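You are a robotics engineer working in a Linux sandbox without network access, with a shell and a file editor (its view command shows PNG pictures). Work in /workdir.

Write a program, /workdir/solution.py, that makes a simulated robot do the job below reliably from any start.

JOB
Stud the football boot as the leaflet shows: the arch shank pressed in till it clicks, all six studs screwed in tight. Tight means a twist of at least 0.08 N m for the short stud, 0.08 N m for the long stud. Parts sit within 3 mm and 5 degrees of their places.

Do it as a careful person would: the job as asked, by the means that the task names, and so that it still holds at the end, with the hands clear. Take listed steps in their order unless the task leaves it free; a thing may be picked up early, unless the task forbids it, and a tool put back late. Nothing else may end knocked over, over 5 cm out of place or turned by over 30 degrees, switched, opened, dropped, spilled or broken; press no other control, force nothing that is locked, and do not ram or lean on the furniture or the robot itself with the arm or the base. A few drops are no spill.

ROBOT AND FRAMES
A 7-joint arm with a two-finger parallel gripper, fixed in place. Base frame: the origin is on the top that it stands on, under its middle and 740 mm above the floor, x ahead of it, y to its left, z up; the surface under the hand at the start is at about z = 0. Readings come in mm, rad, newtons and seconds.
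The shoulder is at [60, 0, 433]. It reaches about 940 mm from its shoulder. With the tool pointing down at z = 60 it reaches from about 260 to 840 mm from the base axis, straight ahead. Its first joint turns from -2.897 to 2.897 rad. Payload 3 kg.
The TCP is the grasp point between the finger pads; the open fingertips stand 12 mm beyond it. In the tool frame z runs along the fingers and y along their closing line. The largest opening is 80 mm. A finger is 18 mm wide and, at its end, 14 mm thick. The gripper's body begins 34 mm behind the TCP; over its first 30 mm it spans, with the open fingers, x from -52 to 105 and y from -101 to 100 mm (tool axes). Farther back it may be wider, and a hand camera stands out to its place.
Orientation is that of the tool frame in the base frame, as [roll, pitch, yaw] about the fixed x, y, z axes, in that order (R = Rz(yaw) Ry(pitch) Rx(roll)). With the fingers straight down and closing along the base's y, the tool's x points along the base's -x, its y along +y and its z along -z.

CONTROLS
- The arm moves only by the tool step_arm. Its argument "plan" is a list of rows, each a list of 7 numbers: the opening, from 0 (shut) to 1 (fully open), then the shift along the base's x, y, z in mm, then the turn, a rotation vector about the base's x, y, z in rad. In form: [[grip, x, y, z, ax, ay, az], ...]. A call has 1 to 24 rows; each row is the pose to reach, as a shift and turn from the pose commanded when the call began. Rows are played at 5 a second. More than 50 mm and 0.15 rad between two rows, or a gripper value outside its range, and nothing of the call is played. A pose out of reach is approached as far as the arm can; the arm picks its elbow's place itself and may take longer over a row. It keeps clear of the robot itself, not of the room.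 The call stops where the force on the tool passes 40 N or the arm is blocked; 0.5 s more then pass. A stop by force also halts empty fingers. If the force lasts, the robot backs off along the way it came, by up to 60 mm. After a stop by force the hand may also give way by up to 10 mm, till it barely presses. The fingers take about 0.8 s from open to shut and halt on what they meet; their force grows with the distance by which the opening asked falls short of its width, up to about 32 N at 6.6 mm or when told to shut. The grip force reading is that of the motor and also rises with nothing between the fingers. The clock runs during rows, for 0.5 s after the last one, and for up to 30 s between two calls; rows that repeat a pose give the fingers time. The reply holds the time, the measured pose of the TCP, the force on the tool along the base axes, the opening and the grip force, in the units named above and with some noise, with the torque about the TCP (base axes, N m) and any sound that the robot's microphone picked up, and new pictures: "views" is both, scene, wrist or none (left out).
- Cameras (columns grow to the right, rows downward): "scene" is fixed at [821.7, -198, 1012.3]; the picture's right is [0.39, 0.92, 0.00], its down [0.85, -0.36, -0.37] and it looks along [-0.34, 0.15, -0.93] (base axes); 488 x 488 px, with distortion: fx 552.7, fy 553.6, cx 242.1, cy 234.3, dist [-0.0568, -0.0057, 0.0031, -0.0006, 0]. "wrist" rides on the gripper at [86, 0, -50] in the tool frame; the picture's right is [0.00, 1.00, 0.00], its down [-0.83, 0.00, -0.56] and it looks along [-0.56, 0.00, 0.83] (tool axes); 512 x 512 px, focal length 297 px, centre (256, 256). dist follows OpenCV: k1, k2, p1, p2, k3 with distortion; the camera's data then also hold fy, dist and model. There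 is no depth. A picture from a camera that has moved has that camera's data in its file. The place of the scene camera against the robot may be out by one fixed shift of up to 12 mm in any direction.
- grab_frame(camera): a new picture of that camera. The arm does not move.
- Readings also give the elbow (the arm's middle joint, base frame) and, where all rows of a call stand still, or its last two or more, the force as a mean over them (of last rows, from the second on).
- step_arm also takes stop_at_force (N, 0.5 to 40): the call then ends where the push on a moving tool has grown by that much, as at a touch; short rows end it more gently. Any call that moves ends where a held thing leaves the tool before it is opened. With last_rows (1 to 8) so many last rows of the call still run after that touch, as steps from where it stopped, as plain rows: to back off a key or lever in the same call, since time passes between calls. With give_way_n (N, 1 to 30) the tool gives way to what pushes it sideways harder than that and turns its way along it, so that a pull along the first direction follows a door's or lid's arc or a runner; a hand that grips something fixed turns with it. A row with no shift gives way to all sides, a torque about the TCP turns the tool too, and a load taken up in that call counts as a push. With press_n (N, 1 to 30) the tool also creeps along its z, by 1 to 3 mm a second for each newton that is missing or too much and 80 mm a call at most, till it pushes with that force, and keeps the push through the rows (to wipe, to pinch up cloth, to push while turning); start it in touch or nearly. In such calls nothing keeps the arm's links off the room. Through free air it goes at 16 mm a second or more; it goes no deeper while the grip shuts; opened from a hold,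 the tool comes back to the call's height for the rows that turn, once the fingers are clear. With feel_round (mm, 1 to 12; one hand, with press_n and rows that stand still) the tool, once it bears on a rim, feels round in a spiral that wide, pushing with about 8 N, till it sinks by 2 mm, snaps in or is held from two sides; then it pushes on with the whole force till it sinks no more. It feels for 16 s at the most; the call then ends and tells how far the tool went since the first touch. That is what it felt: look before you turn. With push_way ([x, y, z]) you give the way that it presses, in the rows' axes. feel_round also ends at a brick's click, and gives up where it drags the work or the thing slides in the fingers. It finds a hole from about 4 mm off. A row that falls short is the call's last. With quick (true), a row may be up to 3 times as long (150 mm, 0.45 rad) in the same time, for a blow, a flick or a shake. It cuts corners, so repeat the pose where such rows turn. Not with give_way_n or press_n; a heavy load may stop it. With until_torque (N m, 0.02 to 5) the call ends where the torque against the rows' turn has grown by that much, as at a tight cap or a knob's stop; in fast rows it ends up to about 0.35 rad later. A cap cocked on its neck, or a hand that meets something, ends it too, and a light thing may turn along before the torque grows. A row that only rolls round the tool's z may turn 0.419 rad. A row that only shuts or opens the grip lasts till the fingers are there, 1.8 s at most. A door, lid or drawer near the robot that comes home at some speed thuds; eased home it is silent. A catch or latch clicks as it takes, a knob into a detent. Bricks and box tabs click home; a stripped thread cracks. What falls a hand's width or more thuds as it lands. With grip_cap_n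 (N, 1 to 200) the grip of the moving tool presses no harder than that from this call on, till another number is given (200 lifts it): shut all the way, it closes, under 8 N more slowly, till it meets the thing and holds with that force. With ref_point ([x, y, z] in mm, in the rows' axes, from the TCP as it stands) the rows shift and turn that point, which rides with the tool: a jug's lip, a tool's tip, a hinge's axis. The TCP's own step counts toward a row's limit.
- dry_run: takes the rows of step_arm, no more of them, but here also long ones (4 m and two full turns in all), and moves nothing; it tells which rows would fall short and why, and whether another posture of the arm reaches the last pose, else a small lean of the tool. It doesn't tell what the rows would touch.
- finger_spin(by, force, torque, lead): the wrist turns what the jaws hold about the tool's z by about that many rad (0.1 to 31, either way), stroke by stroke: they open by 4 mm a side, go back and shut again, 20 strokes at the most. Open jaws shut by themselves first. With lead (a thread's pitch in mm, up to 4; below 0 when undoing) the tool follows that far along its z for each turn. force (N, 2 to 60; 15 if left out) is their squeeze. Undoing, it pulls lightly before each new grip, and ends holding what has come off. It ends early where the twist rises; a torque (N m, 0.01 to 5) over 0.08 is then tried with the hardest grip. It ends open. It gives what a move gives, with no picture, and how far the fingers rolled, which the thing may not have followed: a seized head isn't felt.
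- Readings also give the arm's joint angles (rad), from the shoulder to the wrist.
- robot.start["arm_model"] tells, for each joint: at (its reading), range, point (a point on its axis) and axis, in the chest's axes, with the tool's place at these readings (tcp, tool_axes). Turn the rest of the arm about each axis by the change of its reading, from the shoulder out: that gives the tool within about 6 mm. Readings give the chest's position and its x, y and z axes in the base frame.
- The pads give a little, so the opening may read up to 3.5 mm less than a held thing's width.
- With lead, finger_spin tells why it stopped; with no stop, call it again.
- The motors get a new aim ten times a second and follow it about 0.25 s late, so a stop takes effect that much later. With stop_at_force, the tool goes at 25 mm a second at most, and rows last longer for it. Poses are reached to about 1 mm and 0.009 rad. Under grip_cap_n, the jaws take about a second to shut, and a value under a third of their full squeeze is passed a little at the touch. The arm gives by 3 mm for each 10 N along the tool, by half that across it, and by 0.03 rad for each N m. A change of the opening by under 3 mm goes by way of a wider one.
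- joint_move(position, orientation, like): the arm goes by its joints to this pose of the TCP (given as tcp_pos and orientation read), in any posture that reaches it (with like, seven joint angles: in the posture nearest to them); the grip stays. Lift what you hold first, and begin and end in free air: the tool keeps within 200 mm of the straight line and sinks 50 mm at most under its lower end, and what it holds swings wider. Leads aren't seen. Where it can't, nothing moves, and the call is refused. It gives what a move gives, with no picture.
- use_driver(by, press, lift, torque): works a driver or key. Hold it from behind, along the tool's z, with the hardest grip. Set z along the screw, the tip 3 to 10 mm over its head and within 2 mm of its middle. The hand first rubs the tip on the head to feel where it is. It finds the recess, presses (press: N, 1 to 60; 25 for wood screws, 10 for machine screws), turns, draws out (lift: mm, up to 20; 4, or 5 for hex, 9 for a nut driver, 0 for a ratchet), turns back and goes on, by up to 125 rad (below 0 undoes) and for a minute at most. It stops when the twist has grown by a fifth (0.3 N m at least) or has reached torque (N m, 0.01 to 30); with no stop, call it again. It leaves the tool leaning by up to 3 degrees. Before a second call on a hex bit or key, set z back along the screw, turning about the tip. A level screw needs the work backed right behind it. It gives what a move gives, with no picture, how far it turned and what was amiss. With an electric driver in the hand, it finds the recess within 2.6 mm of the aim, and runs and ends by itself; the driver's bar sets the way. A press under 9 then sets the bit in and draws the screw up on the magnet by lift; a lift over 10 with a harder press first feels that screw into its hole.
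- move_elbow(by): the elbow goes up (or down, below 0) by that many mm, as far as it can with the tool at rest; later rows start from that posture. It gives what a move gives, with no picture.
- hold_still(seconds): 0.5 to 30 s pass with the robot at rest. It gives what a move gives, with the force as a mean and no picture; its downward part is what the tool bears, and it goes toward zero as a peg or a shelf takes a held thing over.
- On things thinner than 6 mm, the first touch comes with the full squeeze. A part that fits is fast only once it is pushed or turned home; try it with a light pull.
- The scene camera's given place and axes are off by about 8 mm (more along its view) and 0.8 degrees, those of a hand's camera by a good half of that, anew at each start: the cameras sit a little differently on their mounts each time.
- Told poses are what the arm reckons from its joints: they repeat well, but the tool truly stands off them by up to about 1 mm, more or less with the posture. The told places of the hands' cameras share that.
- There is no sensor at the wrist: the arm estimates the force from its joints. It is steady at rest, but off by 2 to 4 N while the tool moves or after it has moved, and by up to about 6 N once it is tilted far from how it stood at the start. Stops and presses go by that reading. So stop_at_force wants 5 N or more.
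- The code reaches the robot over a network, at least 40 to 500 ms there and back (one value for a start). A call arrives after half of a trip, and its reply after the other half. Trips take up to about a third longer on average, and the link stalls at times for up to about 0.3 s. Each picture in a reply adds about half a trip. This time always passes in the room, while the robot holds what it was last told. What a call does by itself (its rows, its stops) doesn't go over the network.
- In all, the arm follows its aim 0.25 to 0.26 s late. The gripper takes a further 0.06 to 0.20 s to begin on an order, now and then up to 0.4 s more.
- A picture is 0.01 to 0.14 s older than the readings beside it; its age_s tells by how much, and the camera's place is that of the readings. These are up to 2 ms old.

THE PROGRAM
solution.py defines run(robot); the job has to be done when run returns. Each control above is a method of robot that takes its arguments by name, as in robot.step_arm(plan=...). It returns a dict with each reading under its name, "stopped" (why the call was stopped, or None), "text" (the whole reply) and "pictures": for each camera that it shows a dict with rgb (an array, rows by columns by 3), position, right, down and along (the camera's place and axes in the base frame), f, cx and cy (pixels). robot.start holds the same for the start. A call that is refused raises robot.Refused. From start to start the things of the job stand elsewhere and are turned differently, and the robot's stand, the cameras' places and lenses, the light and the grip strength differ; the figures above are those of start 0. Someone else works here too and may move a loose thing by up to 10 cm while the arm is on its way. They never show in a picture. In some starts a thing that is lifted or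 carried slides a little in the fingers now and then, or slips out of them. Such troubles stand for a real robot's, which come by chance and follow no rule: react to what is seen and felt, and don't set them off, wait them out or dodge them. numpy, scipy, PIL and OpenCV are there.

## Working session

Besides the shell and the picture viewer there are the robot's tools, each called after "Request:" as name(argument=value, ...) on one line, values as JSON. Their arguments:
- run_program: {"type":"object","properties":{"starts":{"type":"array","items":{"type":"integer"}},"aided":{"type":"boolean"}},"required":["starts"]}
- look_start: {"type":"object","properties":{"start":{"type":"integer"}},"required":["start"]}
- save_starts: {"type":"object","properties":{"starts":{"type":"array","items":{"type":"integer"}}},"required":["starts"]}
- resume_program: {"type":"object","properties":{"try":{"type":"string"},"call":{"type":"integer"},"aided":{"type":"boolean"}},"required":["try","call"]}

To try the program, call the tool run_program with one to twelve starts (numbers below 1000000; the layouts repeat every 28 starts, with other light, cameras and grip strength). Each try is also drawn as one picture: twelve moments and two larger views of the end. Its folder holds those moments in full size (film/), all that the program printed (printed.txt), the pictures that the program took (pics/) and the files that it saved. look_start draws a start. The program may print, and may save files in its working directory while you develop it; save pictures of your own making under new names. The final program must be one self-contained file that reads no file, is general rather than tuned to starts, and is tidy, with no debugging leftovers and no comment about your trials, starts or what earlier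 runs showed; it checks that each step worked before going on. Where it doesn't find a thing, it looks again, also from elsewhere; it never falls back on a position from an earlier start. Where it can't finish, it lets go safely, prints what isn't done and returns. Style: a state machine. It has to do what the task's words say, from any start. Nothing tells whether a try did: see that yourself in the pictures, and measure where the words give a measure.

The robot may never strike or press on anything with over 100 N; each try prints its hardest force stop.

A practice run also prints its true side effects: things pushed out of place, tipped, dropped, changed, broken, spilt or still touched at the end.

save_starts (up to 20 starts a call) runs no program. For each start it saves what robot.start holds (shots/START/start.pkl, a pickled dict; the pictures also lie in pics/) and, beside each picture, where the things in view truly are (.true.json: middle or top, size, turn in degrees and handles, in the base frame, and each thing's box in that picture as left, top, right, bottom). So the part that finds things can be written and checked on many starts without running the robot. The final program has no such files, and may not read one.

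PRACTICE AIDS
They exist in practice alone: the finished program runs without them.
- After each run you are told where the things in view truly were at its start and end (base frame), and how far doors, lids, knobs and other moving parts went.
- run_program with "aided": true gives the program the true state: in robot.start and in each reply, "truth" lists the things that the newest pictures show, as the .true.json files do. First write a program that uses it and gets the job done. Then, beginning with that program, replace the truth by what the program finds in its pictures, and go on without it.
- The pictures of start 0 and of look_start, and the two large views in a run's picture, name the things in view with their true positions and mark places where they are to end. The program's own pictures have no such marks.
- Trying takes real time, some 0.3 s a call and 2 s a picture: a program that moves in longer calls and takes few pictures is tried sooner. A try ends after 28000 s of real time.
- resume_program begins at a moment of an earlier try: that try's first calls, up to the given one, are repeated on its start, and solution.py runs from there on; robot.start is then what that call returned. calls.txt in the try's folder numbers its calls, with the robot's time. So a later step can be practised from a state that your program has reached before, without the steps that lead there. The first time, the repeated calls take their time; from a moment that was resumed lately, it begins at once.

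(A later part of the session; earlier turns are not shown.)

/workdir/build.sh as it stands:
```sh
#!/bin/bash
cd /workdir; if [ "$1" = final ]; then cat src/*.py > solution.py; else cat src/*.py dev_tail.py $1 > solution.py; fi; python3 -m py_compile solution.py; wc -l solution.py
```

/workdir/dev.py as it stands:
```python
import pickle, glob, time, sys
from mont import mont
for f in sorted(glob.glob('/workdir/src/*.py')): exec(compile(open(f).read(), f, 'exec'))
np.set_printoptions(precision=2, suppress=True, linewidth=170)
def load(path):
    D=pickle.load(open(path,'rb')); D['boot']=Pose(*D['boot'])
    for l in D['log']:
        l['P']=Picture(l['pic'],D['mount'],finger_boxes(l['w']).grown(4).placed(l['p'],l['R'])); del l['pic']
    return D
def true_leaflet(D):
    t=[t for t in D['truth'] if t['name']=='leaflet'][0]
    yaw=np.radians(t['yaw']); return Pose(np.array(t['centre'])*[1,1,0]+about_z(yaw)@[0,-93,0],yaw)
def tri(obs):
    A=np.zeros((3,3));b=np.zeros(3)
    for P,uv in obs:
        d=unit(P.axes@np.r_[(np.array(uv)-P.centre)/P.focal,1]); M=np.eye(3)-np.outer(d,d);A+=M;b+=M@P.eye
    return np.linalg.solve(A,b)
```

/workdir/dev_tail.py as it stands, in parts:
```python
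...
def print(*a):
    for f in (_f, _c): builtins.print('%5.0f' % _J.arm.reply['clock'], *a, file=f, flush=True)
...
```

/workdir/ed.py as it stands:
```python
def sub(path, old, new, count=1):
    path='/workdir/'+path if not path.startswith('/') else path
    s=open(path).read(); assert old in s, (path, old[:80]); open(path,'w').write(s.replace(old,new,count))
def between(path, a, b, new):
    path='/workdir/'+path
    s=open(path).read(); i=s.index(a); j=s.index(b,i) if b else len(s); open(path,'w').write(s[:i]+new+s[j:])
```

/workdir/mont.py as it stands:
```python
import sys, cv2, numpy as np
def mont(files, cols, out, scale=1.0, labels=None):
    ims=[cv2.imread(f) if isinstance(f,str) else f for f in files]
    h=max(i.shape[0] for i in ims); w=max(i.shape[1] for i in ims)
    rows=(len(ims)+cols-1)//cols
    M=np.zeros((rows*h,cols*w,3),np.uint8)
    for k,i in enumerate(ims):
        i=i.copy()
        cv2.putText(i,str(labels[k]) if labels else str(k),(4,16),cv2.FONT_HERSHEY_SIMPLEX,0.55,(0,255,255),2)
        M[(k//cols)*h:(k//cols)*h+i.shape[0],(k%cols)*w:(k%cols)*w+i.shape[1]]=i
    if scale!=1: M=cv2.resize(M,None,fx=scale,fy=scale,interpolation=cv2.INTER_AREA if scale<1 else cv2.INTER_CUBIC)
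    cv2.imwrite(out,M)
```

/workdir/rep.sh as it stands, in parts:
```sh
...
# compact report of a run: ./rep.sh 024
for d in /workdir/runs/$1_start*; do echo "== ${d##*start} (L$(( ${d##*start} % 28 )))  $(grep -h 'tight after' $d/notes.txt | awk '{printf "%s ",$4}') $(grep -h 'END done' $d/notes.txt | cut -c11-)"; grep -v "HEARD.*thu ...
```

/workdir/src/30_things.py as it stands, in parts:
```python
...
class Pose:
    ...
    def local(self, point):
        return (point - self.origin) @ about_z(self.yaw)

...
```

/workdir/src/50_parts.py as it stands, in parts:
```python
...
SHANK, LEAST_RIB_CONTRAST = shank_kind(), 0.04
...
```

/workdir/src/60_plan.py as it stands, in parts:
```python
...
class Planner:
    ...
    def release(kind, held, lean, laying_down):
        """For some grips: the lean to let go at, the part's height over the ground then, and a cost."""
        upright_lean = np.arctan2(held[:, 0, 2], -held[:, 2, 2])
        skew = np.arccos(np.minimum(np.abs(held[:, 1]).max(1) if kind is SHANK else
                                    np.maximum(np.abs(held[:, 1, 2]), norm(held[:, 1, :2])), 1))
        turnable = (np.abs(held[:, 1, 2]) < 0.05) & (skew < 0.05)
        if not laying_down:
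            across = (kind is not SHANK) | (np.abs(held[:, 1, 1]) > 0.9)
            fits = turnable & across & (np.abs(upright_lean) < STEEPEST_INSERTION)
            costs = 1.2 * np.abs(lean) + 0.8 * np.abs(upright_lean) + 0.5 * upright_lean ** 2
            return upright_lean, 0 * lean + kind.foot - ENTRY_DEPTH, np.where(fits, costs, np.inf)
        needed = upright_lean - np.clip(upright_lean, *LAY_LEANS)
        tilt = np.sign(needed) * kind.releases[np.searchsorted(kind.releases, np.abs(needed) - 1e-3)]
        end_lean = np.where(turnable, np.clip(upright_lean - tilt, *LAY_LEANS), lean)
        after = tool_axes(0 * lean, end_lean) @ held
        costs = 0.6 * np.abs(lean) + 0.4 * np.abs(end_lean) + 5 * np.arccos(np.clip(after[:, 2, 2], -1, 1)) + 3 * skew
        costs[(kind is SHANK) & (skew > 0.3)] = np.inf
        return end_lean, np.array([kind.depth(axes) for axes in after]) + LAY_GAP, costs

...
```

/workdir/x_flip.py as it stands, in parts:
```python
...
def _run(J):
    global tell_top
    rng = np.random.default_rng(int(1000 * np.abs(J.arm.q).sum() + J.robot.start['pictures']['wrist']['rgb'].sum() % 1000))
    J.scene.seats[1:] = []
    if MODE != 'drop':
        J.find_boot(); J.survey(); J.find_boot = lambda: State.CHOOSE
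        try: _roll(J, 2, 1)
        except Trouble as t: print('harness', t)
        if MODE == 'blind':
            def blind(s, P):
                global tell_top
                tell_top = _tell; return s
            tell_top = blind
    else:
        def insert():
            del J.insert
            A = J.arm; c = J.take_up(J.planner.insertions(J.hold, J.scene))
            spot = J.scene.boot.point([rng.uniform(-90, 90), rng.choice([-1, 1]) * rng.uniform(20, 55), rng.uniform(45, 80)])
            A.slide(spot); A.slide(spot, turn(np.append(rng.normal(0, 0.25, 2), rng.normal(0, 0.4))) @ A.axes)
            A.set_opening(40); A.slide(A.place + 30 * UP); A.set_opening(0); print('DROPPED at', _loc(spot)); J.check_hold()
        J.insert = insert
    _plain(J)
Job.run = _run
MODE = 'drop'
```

```bash
cd /workdir && for d in runs/033_start*; do echo "== ${d##*start}"; sed -n '/DROPPED/,$p' $d/notes.txt | grep -v "true hold\|HEARD\|Not done" | sed 's/; the commanded pose.*//' | cut -c1-140 | awk '/survey [0-9]/{$0=substr($0,1,15)} {print}' | head -11; done
```

```text
== 2000
  110 DROPPED at [28.8 29.6 68.3]
  110 INSERT: the arch shank has slipped out of the fingers
  132 survey 2 
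  159 SOLE [('arch shank', array([29.1, 29. ,  6. ]), 0, 519)] []
  182 ABSENT arch shank [29.1 29.   6. ] t0 519 Terr [-56.5 -27.7  -3.2] t0
  209 survey 3 
  224 ABSENT arch shank [ 232.3  359.5 -116.2] t0 4 Terr [-260.3 -357.9  119. ] t0
  247 survey 4 
  273 SOLE [('arch shank', array([-27.3,   1.4,   6. ]), 0, 468)] []
  300 found arch shank [-27.6   0.6   2. ] t0 456 Terr [0.2 0.6 0.8] t0
  304   pick lean 0 up 0 [ 0. -0. 11.] 33.0 
== 2001
   91 DROPPED at [-74.8 -44.3  71.5]
   91 INSERT: the arch shank has slipped out of the fingers
  111 survey 2 
  130 found arch shank [ -44.5 -117.1 -122.7] t180 467 Terr [0.1 1.  0. ] t180
  135   pick lean 48 up -132 [-4. -0. 11.] 33.0 LAY -32
  164   laid [  80.  -220.  -100.5] t100
  170 ABSENT arch shank [  80.  -220.  -100.5] t100 1 Terr [-2.3 -2.9 -2.1] t90
  199 survey 3 
  224 SOLE [] []
  253 ABSENT arch shank [  79.5 -224.5 -116.7] t0 -24 Terr [-1.8  1.6 14. ] t90
  272 survey 4 
== 2002
  106 DROPPED at [-72.7 -23.2  66.8]
  106 INSERT: the arch shank has slipped out of the fingers
  124 survey 2 
  165 found arch shank [-124.8 -199.6 -122.3] t0 456 Terr [ 0.6 -1.1  0. ] t0
  173   pick lean 0 up 0 [ 0. -0. 11.] 33.0 
  201   in [-27.2    0.95] clicked True
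  213   pressed, clicks 1
  215 END done 1 troubles 1 surveys 2 calls 132 real 189 cpu 27 mem 320
== 2003
   99 DROPPED at [ 76.8 -45.7  77.6]
   99 INSERT: the arch shank has slipped out of the fingers
  120 survey 2 
  144 SOLE [('arch shank', array([ 48.9, -32.8,   6. ]), 0, 532)] []
  175 found arch shank [ 48.8 -32.9   6. ] t0 398 Terr [ 0.2 -0.2 -0.2] t0
  182   pick lean -4 up -4 [ 0. -0. 11.] 33.0 
  211   in [-27.2    0.95] clicked True
  223   pressed, clicks 1
  227 END done 1 troubles 1 surveys 2 calls 130 real 224 cpu 42 mem 315
== 2004
   82 DROPPED at [-29.9 -29.8  68.8]
   82 INSERT: the arch shank has slipped out of the fingers
  102 survey 2 
  118 found arch shank [  -7.1 -292.4 -120.8] t90 474 Terr [-1.4 -0.2  0.5] t90
  125   pick lean 48 up -42 [-2. -0. 11.] 68.0 LAY -32
  151   laid [  80.  -260.  -120.4] t10
  162 found arch shank [  80.3 -262.2 -123.3] t0 497 Terr [-0.9 -0.4  0. ] t0
  167   pick lean 0 up 0 [ 0. -0. 11.] 33.0 
  194   in [-27.2    0.95] clicked True
  209   pressed, clicks 1
  211 END done 1 troubles 1 surveys 2 calls 139 real 193 cpu 25 mem 319
== 2005
  111 DROPPED at [-61.3 -35.7  62.3]
  111 INSERT: the arch shank has slipped out of the fingers
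  140 survey 2 
  171 found arch shank [ -63.9 -376.2 -122.1] t0 482 Terr [-0.2 -1.   0. ] t0
  178   pick lean 0 up 0 [ 0. -0. 11.] 33.0 
  211   in [-27.2    0.95] clicked True
  228   pressed, clicks 1
  231 END done 1 troubles 1 surveys 2 calls 121 real 184 cpu 24 mem 320
== 2006
  112 DROPPED at [ 55.1 -43.   51.7]
  112 INSERT: the arch shank has slipped out of the fingers
  135 survey 2 
  160 SOLE [] []
  192 ABSENT arch shank [-419.2  -77.5 -115.6] t0 -22 Terr [411.6  93.3   6. ] t0
  213 survey 3 
  242 SOLE [] []
  260 ABSENT arch shank [ 175.5  326.7 -115.6] t0 -10 Terr [-183.6 -310.3    6. ] t0
  282 survey 4 
  307 SOLE [] []
  325 ABSENT arch shank [ 165.   258.5 -115.6] t0 -9 Terr [-173.  -242.1    6. ] t0
== 2007
   98 DROPPED at [ 76.1 -43.6  63.6]
   98 INSERT: the arch shank has slipped out of the fingers
  119 survey 2 
  140 found arch shank [ 169.1  -83.  -121.5] t180 433 Terr [-0.1  0.2  0. ] t180
  145   pick lean 48 up -132 [-4. -0. 11.] 68.0 LAY -32
  176   laid [  -0.  -220.  -116.6] t100
  186 found arch shank [   1.1 -223.3 -119. ] t90 439 Terr [-0.1  0.4  0.5] t90
  195   pick lean 40 up -50 [ 0. -0. 11.] 68.0 LAY -30
  222   laid [  -0.  -220.  -117.5] t20
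  235 found arch shank [  -1.  -221.8 -121.5] t0 472 Terr [ 0. -1.  0.] t0
  239   pick lean 0 up 0 [ 0. -0. 11.] 33.0 
== 2008
  118 DROPPED at [ 16.7 -30.9  48.1]
  118 INSERT: the arch shank has slipped out of the fingers
  142 survey 2 
  159 found arch shank [   9.1  -97.5 -122. ] t0 352 Terr [-0.9 -0.3  0. ] t0
  166   pick lean 0 up 0 [-2. -0. 11.] 33.0 
  199   in [-27.2    0.95] clicked False
  215   pressed, clicks 1
  218 END done 1 troubles 1 surveys 2 calls 130 real 187 cpu 25 mem 320
== 2009
  164 DROPPED at [ 87.5 -35.8  60.1]
  164 INSERT: the arch shank has slipped out of the fingers
  189 survey 2 
  216 found arch shank [ 208.4  -50.5 -119.4] t90 404 Terr [ 0.5 -0.1  0.5] t90
  220   pick lean 12 up 102 [ 4. -0. 11.] 69.0 LAY 12
  252   laid [  80.  -260.  -117.9] t90
  274 found arch shank [  79.3 -260.3 -119.4] t90 477 Terr [-0.1  0.6  0.5] t90
  289   pick lean -32 up 58 [ 0. -0. 11.] 68.0 LAY 48
  327   laid [  80. -260. -119.] t10
  350 found arch shank [  79.6 -260.9 -121.9] t0 487 Terr [-0.4  0.2  0. ] t0
  356   pick lean 0 up 0 [ 0. -0. 11.] 33.0 
== 2010
  157 DROPPED at [-34.7 -20.9  45.9]
  157 INSERT: the arch shank has slipped out of the fingers
  176 survey 3 
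  198 SOLE [('arch shank', array([-31.1, -23.4,   8.5]), 90, 404)] [('arch shank', array([-30.8, -24.7,   8.8]), 90)]
  229 found arch shank [-31.6 -23.4   8.5] t90 436 Terr [ 0.8 -1.3  0.3] t90
  237   pick lean 48 up -42 [-2. -0. 11.] 68.0 LAY -32
  246 STOP 139 ['run_leg', 'travel', 'reach', 'take_up'] the held thing left the tool [  58.7 -134.2   65.6] [ 0.4  0.4  0.1  2.2 -0.6  1.1 
  249 LAY_DOWN: the arm was stopped: the held thing left the tool
  270 survey 4 
  291 found arch shank [  65.2 -260.7 -122.2] t180 471 Terr [-0.1 -0.1  0. ] t180
  297   pick lean -32 up 148 [ 4. -0. 11.] 33.0 LAY 48
== 2011
```

```bash
cd /workdir && cat > t40.py <<'E'
from dev import *
D=load('runs/033_start2000/log.pkl'); ims=[]
for l in D['log']:
    t=[t for t in l['truth'] or [] if t['name']=='arch shank']
    if 105<l['clock']<200:
        print(l['name'],l['clock'],t and (D['boot'].local(np.array(t[0]['centre'])),t[0]['yaw'],t[0]['tilt']))
        if l['name'] in('sole','close'): ims.append(cv2.resize(l['P'].rgb.astype(np.uint8),(340,340)))
while len(ims)%3: ims.append(ims[0]*0)
cv2.imwrite('tmp/a.png',np.vstack([np.hstack(ims[i:i+3]) for i in range(0,len(ims),3)])[...,::-1])
E
python3 t40.py; sed -n '/DROPPED/,$p' runs/033_start2000/detail.txt | cut -c1-150 | head -30
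```

```text
survey 118.5 (array([28.55, 29.27,  5.83]), 17.0, 0)
survey 120.5 (array([28.55, 29.27,  5.83]), 17.0, 0)
survey 123.8 (array([28.55, 29.27,  5.83]), 17.0, 0)
survey 126.8 (array([28.55, 29.27,  5.83]), 17.0, 0)
survey 130.4 (array([28.55, 29.27,  5.83]), 17.0, 0)
survey 132.2 (array([28.55, 29.27,  5.83]), 17.0, 0)
sole 138.7 (array([28.55, 29.27,  5.83]), 17.0, 0)
sole 144.0 (array([28.55, 29.27,  5.83]), 17.0, 0)
sole 152.4 (array([28.55, 29.27,  5.83]), 17.0, 0)
sole 158.6 (array([28.55, 29.27,  5.83]), 17.0, 0)
close 179.9 (array([-27.4 ,   1.17,   3.83]), 1.0, 1)
close 182.0 (array([-27.4 ,   1.17,   2.83]), 0.0, 0)
survey 188.9 (array([-27.4 ,   1.17,   2.83]), 0.0, 0)
survey 193.9 (array([-27.4 ,   1.17,   2.83]), 0.0, 0)
survey 195.8 (array([-27.4 ,   1.17,   2.83]), 0.0, 0)
survey 197.6 (array([-27.4 ,   1.17,   2.83]), 0.0, 0)
  110 DROPPED at [28.8 29.6 68.3]
  110 INSERT: the arch shank has slipped out of the fingers
  132 survey 2 leaf [ -3.3 189.3] 3.0 l-67,-106:18 l-4,111:15 s187,123:13 s421,-13:12 s126,-189:12 s144,-40:11
  159 SOLE [('arch shank', array([29.1, 29. ,  6. ]), 0, 519)] []
  182    fit arch shank 2 [40.8 42.9  6. ] 0:-47 90:-79 Terr [-68.2 -41.6  -3.2] t0
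  182 ABSENT arch shank [29.1 29.   6. ] t0 519 Terr [-56.5 -27.7  -3.2] t0
  209 survey 3 leaf [ -3.6 189.6] 3.0 l-70,-104:18 l-6,110:15 s186,124:13 s144,-40:12 s420,-12:11 s125,-187:11 a232,359:4
  224    fit arch shank 2 [ 218.1  373.6 -119.7] 90:-103 0:-147 Terr [-246.2 -372.   122.5] t0
  224 ABSENT arch shank [ 232.3  359.5 -116.2] t0 4 Terr [-260.3 -357.9  119. ] t0
  247 survey 4 leaf [ -3.6 189. ] 2.5 l-67,-104:19 s420,-13:14 l-3,111:13 s186,123:12 s126,-187:12 s145,-40:11 l-234,-106:-2
  273 SOLE [('arch shank', array([-27.3,   1.4,   6. ]), 0, 468)] []
  296    fit arch shank 2 [-27.6   0.7   2. ] 0:408 90:332 Terr [0.2 0.5 0.8] t0
  300    fit arch shank 3 [-27.6   0.6   2. ] 0:456 90:367 Terr [0.2 0.6 0.8] t0
  300 found arch shank [-27.6   0.6   2. ] t0 456 Terr [0.2 0.6 0.8] t0
  304   pick lean 0 up 0 [ 0. -0. 11.] 33.0 
  308    refit [ 1.25 -0.25] 412
  315    gripped 16.2 INSERT
  316   true hold error [ 0.3 -0.2 -1.4] tilt 0 vs 0 w 16.2
  321    touch [-26.8    0.98  13.03] [1.1, -0.2, 2.4] True 16.2
  324    play 1.3 [-27.2   0.6  12.3]
  327   in [-27.2    0.95] clicked False
  336 HEARD ['slide', 'touch', 'is_home'] ['heard: snap'] snap
  340    touch [-26.5    1.48  20.43] [1.0, 0.8, 1.2] True 0.0
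  341   pressed, clicks 1
  343 END done 1 troubles 1 surveys 4 calls 201 real 301 cpu 70 mem 338
```

View /workdir/tmp/a.png

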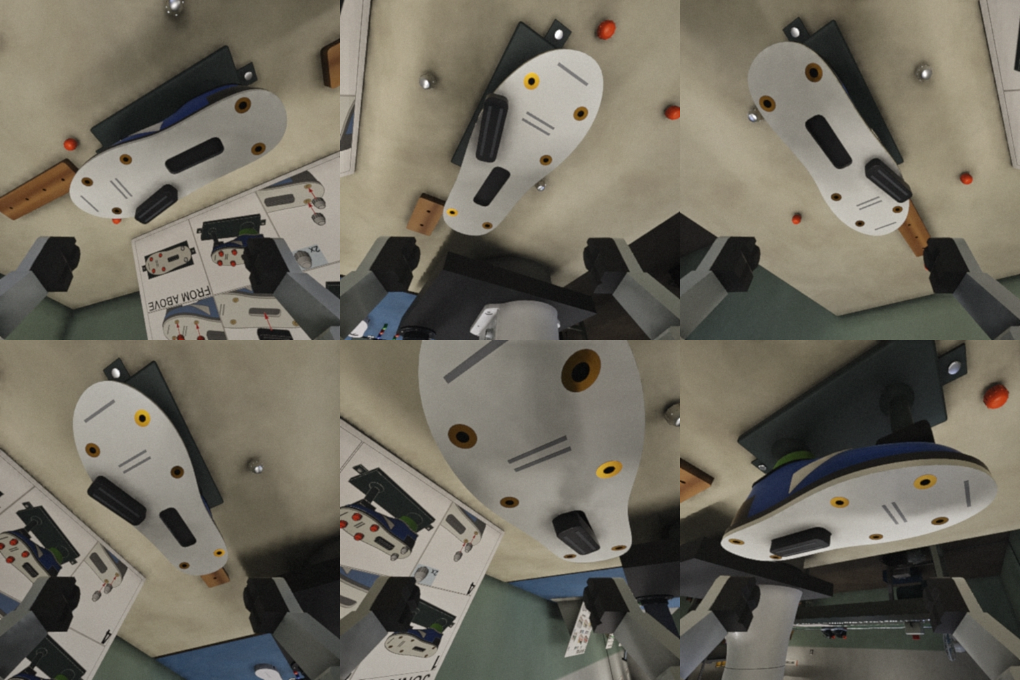

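```bash
cd /workdir && python3 - <<'E'
import sys; sys.path.insert(0,'/workdir')
from ed import *
sub('/workdir/src/60_plan.py','''        costs[(kind is SHANK) & (skew > 0.3)] = np.inf
''','''        on_end = np.abs(after[:, 2, 0]) > 0.3
        costs[(kind is SHANK) & (on_end | (skew > 0.3))] = np.inf
''')
s=open('/workdir/x_flip.py').read()
s=s.replace("    J.scene.seats[1:] = []\n","    J.scene.seats[1:] = []; MODE = rng.choice(['drop', 'drop', 'roll', 'blind']); print('MODE', MODE)\n").replace("MODE = 'drop'\n","")
open('/workdir/x_flip.py','w').write(s)
E
./build.sh x_flip.py
```

```text
1845 solution.py
```

Request:
run_program(starts=[2001,2010,2012,2013,2014,2015,2016,2017,2018,2019], aided=true)

```text
start 2001: the program ran to its end; ended at 172 s after 120 calls; force stops 0; side effects: none; picture: runs/034_start2001/film.png
truly, at the start (base frame, mm): arch shank middle [282.0, 277.0, 6.0], turned 83.0 degrees; short stud middle [707.0, 295.0, 10.0], turned -159.0 degrees; short stud middle [423.0, 127.0, 10.0], turned -38.0 degrees; short stud middle [632.0, 296.0, 10.0], turned 15.0 degrees; short stud middle [827.0, 246.0, 10.0], turned -95.0 degrees; long stud middle [346.0, 89.0, 9.0], turned 29.0 degrees; long stud middle [270.0, 11.0, 11.0], turned 80.0 degrees; short oak holder middle [190.0, 225.0, 7.0], turned 0.0 degrees; leaflet middle [494.0, 466.0, 133.0], turned 0.0 degrees
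truly, at the end (base frame, mm): arch shank middle [413.0, 186.0, 130.0], turned 0.0 degrees; short stud middle [707.0, 295.0, 10.0], turned -159.0 degrees; short stud middle [423.0, 127.0, 10.0], turned -38.0 degrees; short stud middle [632.0, 296.0, 10.0], turned 15.0 degrees; short stud middle [827.0, 246.0, 10.0], turned -95.0 degrees; long stud middle [346.0, 89.0, 9.0], turned 29.0 degrees; long stud middle [270.0, 11.0, 11.0], turned 80.0 degrees; leaflet middle [494.0, 466.0, 133.0], turned 0.0 degrees; short oak holder middle [190.0, 225.0, 7.0], turned 0.0 degrees; long oak holder middle [710.0, 185.0, 7.0], turned 0.0 degrees

start 2010: the program ran to its end; ended at 605 s after 388 calls; force stops 0; side effects: none; picture: runs/034_start2010/film.png
truly, at the start (base frame, mm): arch shank middle [352.0, 358.0, 6.0], turned -47.0 degrees; short stud middle [386.0, 131.0, 10.0], turned 32.0 degrees; short stud middle [808.0, 220.0, 10.0], turned -73.0 degrees; short stud middle [377.0, 422.0, 10.0], turned -88.0 degrees; short stud middle [763.0, 344.0, 10.0], turned 146.0 degrees; long stud middle [106.0, 369.0, 11.0], turned 171.0 degrees; long stud middle [216.0, 389.0, 11.0], turned 144.0 degrees; leaflet middle [429.0, 553.0, 133.0], turned -2.0 degrees; long oak holder middle [710.0, 285.0, 7.0], turned 0.0 degrees; short oak holder middle [190.0, 325.0, 7.0], turned 0.0 degrees
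truly, at the end (base frame, mm): arch shank middle [413.0, 286.0, 130.0], turned 180.0 degrees; short stud middle [386.0, 131.0, 10.0], turned 32.0 degrees; short stud middle [808.0, 220.0, 10.0], turned -73.0 degrees; short stud middle [377.0, 422.0, 10.0], turned -88.0 degrees; short stud middle [763.0, 344.0, 10.0], turned 146.0 degrees; long stud middle [106.0, 369.0, 11.0], turned 171.0 degrees; long stud middle [216.0, 389.0, 11.0], turned 144.0 degrees; leaflet middle [429.0, 553.0, 133.0], turned -2.0 degrees; short oak holder middle [190.0, 325.0, 7.0], turned 0.0 degrees

start 2012: the program ran to its end; ended at 310 s after 179 calls; force stops 0; side effects: none; picture: runs/034_start2012/film.png
truly, at the start (base frame, mm): arch shank middle [222.0, 306.0, 6.0], turned -109.0 degrees; short stud middle [693.0, 309.0, 10.0], turned 151.0 degrees; short stud middle [597.0, 414.0, 10.0], turned -102.0 degrees; long stud middle [397.0, 186.0, 11.0], turned -40.0 degrees; long stud middle [332.0, 176.0, 9.0], turned -36.0 degrees; short oak holder middle [284.0, 126.0, 7.0], turned 54.0 degrees
truly, at the end (base frame, mm): arch shank middle [373.0, 282.0, 130.0], turned 45.0 degrees; short stud middle [693.0, 309.0, 10.0], turned 151.0 degrees; short stud middle [356.0, 391.0, 10.0], turned -46.0 degrees; short stud middle [438.0, 654.0, 10.0], turned -61.0 degrees; short stud middle [597.0, 414.0, 10.0], turned -102.0 degrees; long stud middle [412.0, 180.0, 9.0], turned -73.0 degrees; long stud middle [332.0, 176.0, 9.0], turned -36.0 degrees; leaflet middle [203.0, 515.0, 133.0], turned 42.0 degrees; short oak holder middle [284.0, 126.0, 7.0], turned 54.0 degrees; long oak holder middle [583.0, 491.0, 7.0], turned 45.0 degrees

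start 2013: the program ran to its end; ended at 378 s after 218 calls; force stops 0; side effects: none; picture: runs/034_start2013/film.png
truly, at the start (base frame, mm): arch shank middle [262.0, 224.0, 6.0], turned -36.0 degrees; short stud middle [517.0, 479.0, 10.0], turned -57.0 degrees; short stud middle [441.0, 717.0, 10.0], turned 18.0 degrees; short stud middle [272.0, 378.0, 10.0], turned -7.0 degrees; short stud middle [298.0, 621.0, 10.0], turned 148.0 degrees; long stud middle [173.0, 259.0, 11.0], turned -109.0 degrees; long stud middle [154.0, 305.0, 11.0], turned 147.0 degrees; leaflet middle [-1.0, 462.0, 133.0], turned 47.0 degrees; short oak holder middle [11.0, 258.0, 7.0], turned 45.0 degrees
truly, at the end (base frame, mm): arch shank middle [196.0, 388.0, 130.0], turned 45.0 degrees; short stud middle [517.0, 479.0, 10.0], turned -57.0 degrees; short stud middle [272.0, 378.0, 10.0], turned -7.0 degrees; short stud middle [298.0, 621.0, 10.0], turned 148.0 degrees; long stud middle [173.0, 259.0, 11.0], turned -109.0 degrees; long stud middle [154.0, 305.0, 11.0], turned 147.0 degrees; leaflet middle [-1.0, 462.0, 133.0], turned 47.0 degrees; short oak holder middle [11.0, 258.0, 7.0], turned 45.0 degrees; long oak holder middle [407.0, 597.0, 7.0], turned 45.0 degrees

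start 2014: the program ran to its end; ended at 233 s after 155 calls; force stops 0; side effects: none; picture: runs/034_start2014/film.png
truly, at the start (base frame, mm): arch shank middle [574.0, -107.0, 6.0], turned -92.0 degrees; short stud middle [647.0, -22.0, 10.0], turned -90.0 degrees; short stud middle [624.0, 89.0, 10.0], turned 65.0 degrees; short stud middle [719.0, -78.0, 10.0], turned 28.0 degrees; short stud middle [607.0, -161.0, 10.0], turned 48.0 degrees; long stud middle [276.0, -126.0, 11.0], turned -14.0 degrees; long stud middle [325.0, 78.0, 11.0], turned -111.0 degrees; leaflet middle [436.0, 295.0, 133.0], turned 5.0 degrees; short oak holder middle [240.0, 75.0, 7.0], turned 0.0 degrees
truly, at the end (base frame, mm): arch shank middle [463.0, 36.0, 130.0], turned 0.0 degrees; short stud middle [647.0, -22.0, 10.0], turned -90.0 degrees; short stud middle [624.0, 89.0, 10.0], turned 65.0 degrees; short stud middle [719.0, -78.0, 10.0], turned 28.0 degrees; short stud middle [607.0, -161.0, 10.0], turned 48.0 degrees; long stud middle [276.0, -126.0, 11.0], turned -14.0 degrees; long stud middle [325.0, 78.0, 11.0], turned -111.0 degrees; leaflet middle [436.0, 295.0, 133.0], turned 5.0 degrees; short oak holder middle [240.0, 75.0, 7.0], turned 0.0 degrees; long oak holder middle [760.0, 35.0, 7.0], turned 0.0 degrees

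start 2015: the program ran to its end; ended at 332 s after 222 calls; force stops 0; side effects: none; picture: runs/034_start2015/film.png
truly, at the start (base frame, mm): arch shank middle [525.0, 125.0, 6.0], turned 43.0 degrees; short stud middle [593.0, 356.0, 10.0], turned 131.0 degrees; short stud middle [412.0, 292.0, 10.0], turned -47.0 degrees; short stud middle [538.0, 331.0, 10.0], turned -124.0 degrees; short stud middle [717.0, 311.0, 10.0], turned -161.0 degrees; long stud middle [305.0, 151.0, 11.0], turned 8.0 degrees; long stud middle [221.0, 343.0, 11.0], turned -51.0 degrees; leaflet middle [363.0, 501.0, 133.0], turned -2.0 degrees; short oak holder middle [240.0, 275.0, 7.0], turned 0.0 degrees
truly, at the end (base frame, mm): arch shank middle [463.0, 236.0, 130.0], turned 0.0 degrees; short stud middle [593.0, 356.0, 10.0], turned 131.0 degrees; short stud middle [412.0, 292.0, 10.0], turned -47.0 degrees; short stud middle [538.0, 331.0, 10.0], turned -124.0 degrees; short stud middle [717.0, 311.0, 10.0], turned -161.0 degrees; long stud middle [305.0, 151.0, 11.0], turned 8.0 degrees; long stud middle [221.0, 343.0, 11.0], turned -51.0 degrees; leaflet middle [363.0, 501.0, 133.0], turned -2.0 degrees; short oak holder middle [240.0, 275.0, 7.0], turned 0.0 degrees; long oak holder middle [760.0, 235.0, 7.0], turned 0.0 degrees

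start 2016: the program ran to its end; ended at 352 s after 219 calls; force stops 0; side effects: none; picture: runs/034_start2016/film.png
truly, at the start (base frame, mm): arch shank middle [313.0, -53.0, 6.0], turned -146.0 degrees; short stud middle [848.0, 127.0, 10.0], turned 32.0 degrees; short stud middle [673.0, 142.0, 10.0], turned -156.0 degrees; short stud middle [862.0, 75.0, 10.0], turned 132.0 degrees; long stud middle [270.0, -129.0, 11.0], turned -33.0 degrees; long stud middle [368.0, 165.0, 11.0], turned 110.0 degrees
truly, at the end (base frame, mm): arch shank middle [463.0, 36.0, 130.0], turned 180.0 degrees; short stud middle [848.0, 127.0, 10.0], turned 32.0 degrees; short stud middle [673.0, 142.0, 10.0], turned -156.0 degrees; short stud middle [862.0, 75.0, 10.0], turned 132.0 degrees; short stud middle [549.0, 126.0, 10.0], turned 105.0 degrees; long stud middle [270.0, -129.0, 11.0], turned -33.0 degrees; long stud middle [368.0, 165.0, 11.0], turned 110.0 degrees; leaflet middle [416.0, 319.0, 133.0], turned 3.0 degrees; short oak holder middle [240.0, 75.0, 7.0], turned 0.0 degrees; long oak holder middle [760.0, 35.0, 7.0], turned 0.0 degrees

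start 2017: the program ran to its end; ended at 230 s after 120 calls; force stops 0; side effects: none; picture: runs/034_start2017/film.png
truly, at the start (base frame, mm): arch shank middle [277.0, 296.0, 6.0], turned 90.0 degrees; short stud middle [693.0, 450.0, 10.0], turned -83.0 degrees; short stud middle [533.0, 390.0, 10.0], turned 44.0 degrees; short stud middle [792.0, 263.0, 10.0], turned 41.0 degrees; short stud middle [664.0, 209.0, 10.0], turned -52.0 degrees; long stud middle [389.0, 175.0, 11.0], turned 129.0 degrees; long stud middle [521.0, 179.0, 11.0], turned -124.0 degrees
truly, at the end (base frame, mm): arch shank middle [413.0, 286.0, 130.0], turned 0.0 degrees; short stud middle [693.0, 450.0, 10.0], turned -83.0 degrees; short stud middle [533.0, 390.0, 10.0], turned 44.0 degrees; short stud middle [792.0, 263.0, 10.0], turned 41.0 degrees; short stud middle [664.0, 209.0, 10.0], turned -52.0 degrees; long stud middle [389.0, 175.0, 11.0], turned 129.0 degrees; long stud middle [521.0, 179.0, 11.0], turned -124.0 degrees; leaflet middle [440.0, 546.0, 133.0], turned 2.0 degrees; short oak holder middle [190.0, 325.0, 7.0], turned 0.0 degrees; long oak holder middle [689.0, 393.0, 7.0], turned -2.0 degrees

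start 2018: the program ran to its end; ended at 225 s after 140 calls; force stops 0; side effects: none; picture: runs/034_start2018/film.png
truly, at the start (base frame, mm): arch shank middle [60.0, -296.0, 6.0], turned 7.0 degrees; short stud middle [251.0, -273.0, 10.0], turned -129.0 degrees; short stud middle [302.0, -335.0, 9.0], turned 20.0 degrees; short stud middle [315.0, -722.0, 10.0], turned -11.0 degrees; long stud middle [69.0, -387.0, 11.0], turned -93.0 degrees; long stud middle [144.0, -525.0, 11.0], turned -155.0 degrees; short oak holder middle [81.0, -187.0, 7.0], turned -45.0 degrees
truly, at the end (base frame, mm): arch shank middle [211.0, -373.0, 130.0], turned -45.0 degrees; short stud middle [251.0, -273.0, 10.0], turned -129.0 degrees; short stud middle [348.0, -448.0, 10.0], turned -141.0 degrees; short stud middle [302.0, -335.0, 9.0], turned 20.0 degrees; short stud middle [315.0, -722.0, 10.0], turned -11.0 degrees; long stud middle [69.0, -387.0, 11.0], turned -93.0 degrees; long stud middle [144.0, -525.0, 11.0], turned -155.0 degrees; leaflet middle [390.0, -168.0, 133.0], turned -47.0 degrees; short oak holder middle [81.0, -187.0, 7.0], turned -45.0 degrees; long oak holder middle [421.0, -583.0, 7.0], turned -45.0 degrees

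start 2019: the program ran to its end; ended at 458 s after 254 calls; force stops 0; side effects: none; picture: runs/034_start2019/film.png
truly, at the start (base frame, mm): arch shank middle [410.0, 123.0, 6.0], turned 63.0 degrees; short stud middle [241.0, 70.0, 10.0], turned 86.0 degrees; short stud middle [317.0, -151.0, 10.0], turned -50.0 degrees; short stud middle [168.0, -36.0, 10.0], turned -116.0 degrees; short stud middle [272.0, -226.0, 10.0], turned 64.0 degrees; long stud middle [223.0, 25.0, 11.0], turned 33.0 degrees; long stud middle [450.0, -130.0, 11.0], turned -55.0 degrees; leaflet middle [616.0, -166.0, 133.0], turned -137.0 degrees
truly, at the end (base frame, mm): arch shank middle [405.0, 1.0, 130.0], turned 45.0 degrees; short stud middle [241.0, 70.0, 10.0], turned 86.0 degrees; short stud middle [317.0, -151.0, 10.0], turned -50.0 degrees; short stud middle [168.0, -36.0, 10.0], turned -116.0 degrees; short stud middle [272.0, -226.0, 10.0], turned 64.0 degrees; long stud middle [223.0, 25.0, 11.0], turned 33.0 degrees; long stud middle [450.0, -130.0, 11.0], turned -55.0 degrees; leaflet middle [616.0, -166.0, 133.0], turned -137.0 degrees; short oak holder middle [590.0, 131.0, 7.0], turned -135.0 degrees
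```

```bash
cd /workdir && for d in runs/034_start*; do echo "== ${d##*start} $(grep -h MODE $d/notes.txt | cut -c7-)"; grep "found arch\|ABSENT\|laid\|HARD\|pressed\|STOP\|: \|snap" $d/notes.txt | grep -v "survey\|thud" | awk '/found/{print "found",$(NF-7),"true",$NF; next} /laid/{print "laid",$NF; next} /snap/{print "snap"; next} {$1="";print}' | cut -c1-70 | tr '\n' ';'; echo; done
```

```text
== 2001 MODE roll
found t0 true t0;laid t0;found t0 true t0; STOP 82 ['slide', 'settle', '_roll', '_run'] row 5: the arm was block; harness the arm was stopped: stopped in row 5: the arm was blocked; t;found t0 true t0;snap; pressed, clicks 1;
== 2010 MODE blind
found 442 true t0;laid t0;found 463 true t0;found -119.8] true t90;found 490 true t180; HARD PRESS False; PRESS: the arch shank does not click home;found t180 true t180;laid t180;found 477 true t180; STOP 219 ['run_leg', 'travel', 'reach', 'take_up'] the held thing lef; LAY_DOWN: the arm was stopped: the held thing left the tool; the comm;found 433 true t180;laid t100;found t90 true t90; STOP 298 ['run_leg', 'travel', 'reach', 'take_up'] the held thing lef; LAY_DOWN: the arm was stopped: the held thing left the tool; the comm;found 490 true t0;laid t0;found 433 true t0;snap; pressed, clicks 1;
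== 2012 MODE drop
found t0 true t0;laid t0;found t0 true t0; INSERT: the arch shank has slipped out of the fingers;found t0 true t0;laid t0;found t0 true t0;snap; pressed, clicks 1;
== 2013 MODE roll
found t0 true t0;laid t0;found t0 true t0;found -119.7] true t90;found t180 true t180;laid t100;found -119.7] true t90;laid t20;found t0 true t0;snap; pressed, clicks 1;
== 2014 MODE drop
found t0 true t0; INSERT: the arch shank has slipped out of the fingers;found t0 true t0;laid t0;found t0 true t0;snap; pressed, clicks 1;
== 2015 MODE roll
found t0 true t0;laid t0;found t0 true t0;found -119.4] true t90;found t180 true t180;laid t100;found -119.4] true t90;laid t10;found t0 true t0;snap; pressed, clicks 1;
== 2016 MODE drop
 ABSENT arch shank [-176.9 -86.8 -116.1] t0 8 Terr [-94. 3. -6.] t0;found t0 true t0; INSERT: the arch shank has slipped out of the fingers;found t180 true t180;laid t100;found -119.6] true t90;laid t10;found t0 true t0;snap; pressed, clicks 1;
== 2017 MODE roll
found t0 true t0; STOP 64 ['slide', 'settle', 'touch', 'lay_down'] row 3: the held thin; harness the arm was stopped: stopped in row 3: the held thing left th;found t0 true t0;snap; pressed, clicks 1;
== 2018 MODE drop
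found t0 true t0; INSERT: the arch shank has slipped out of the fingers;found t0 true t0;snap; pressed, clicks 1;
== 2019 MODE roll
found -122.3] true t0;laid t0;found t0 true t0;found -119.8] true t90;found 464 true t180;laid t100;found t90 true t90;laid t10; ABSENT arch shank [-280. -260. -119.4] t10 1 Terr [ 35. -54.8 -2.9] t;found t0 true t0;snap; pressed, clicks 1;
```

```bash
cd /workdir && ./build.sh final && awk 'length>120' solution.py | wc -l; grep -n "open(\|pickle\|truth\|print(" solution.py
```

```text
1722 solution.py
0
1363:                print(f"{state.name}: {trouble}")
1367:            print(f"Not done: the {seat.name}.")
1429:            print("The boot was not found.")
```

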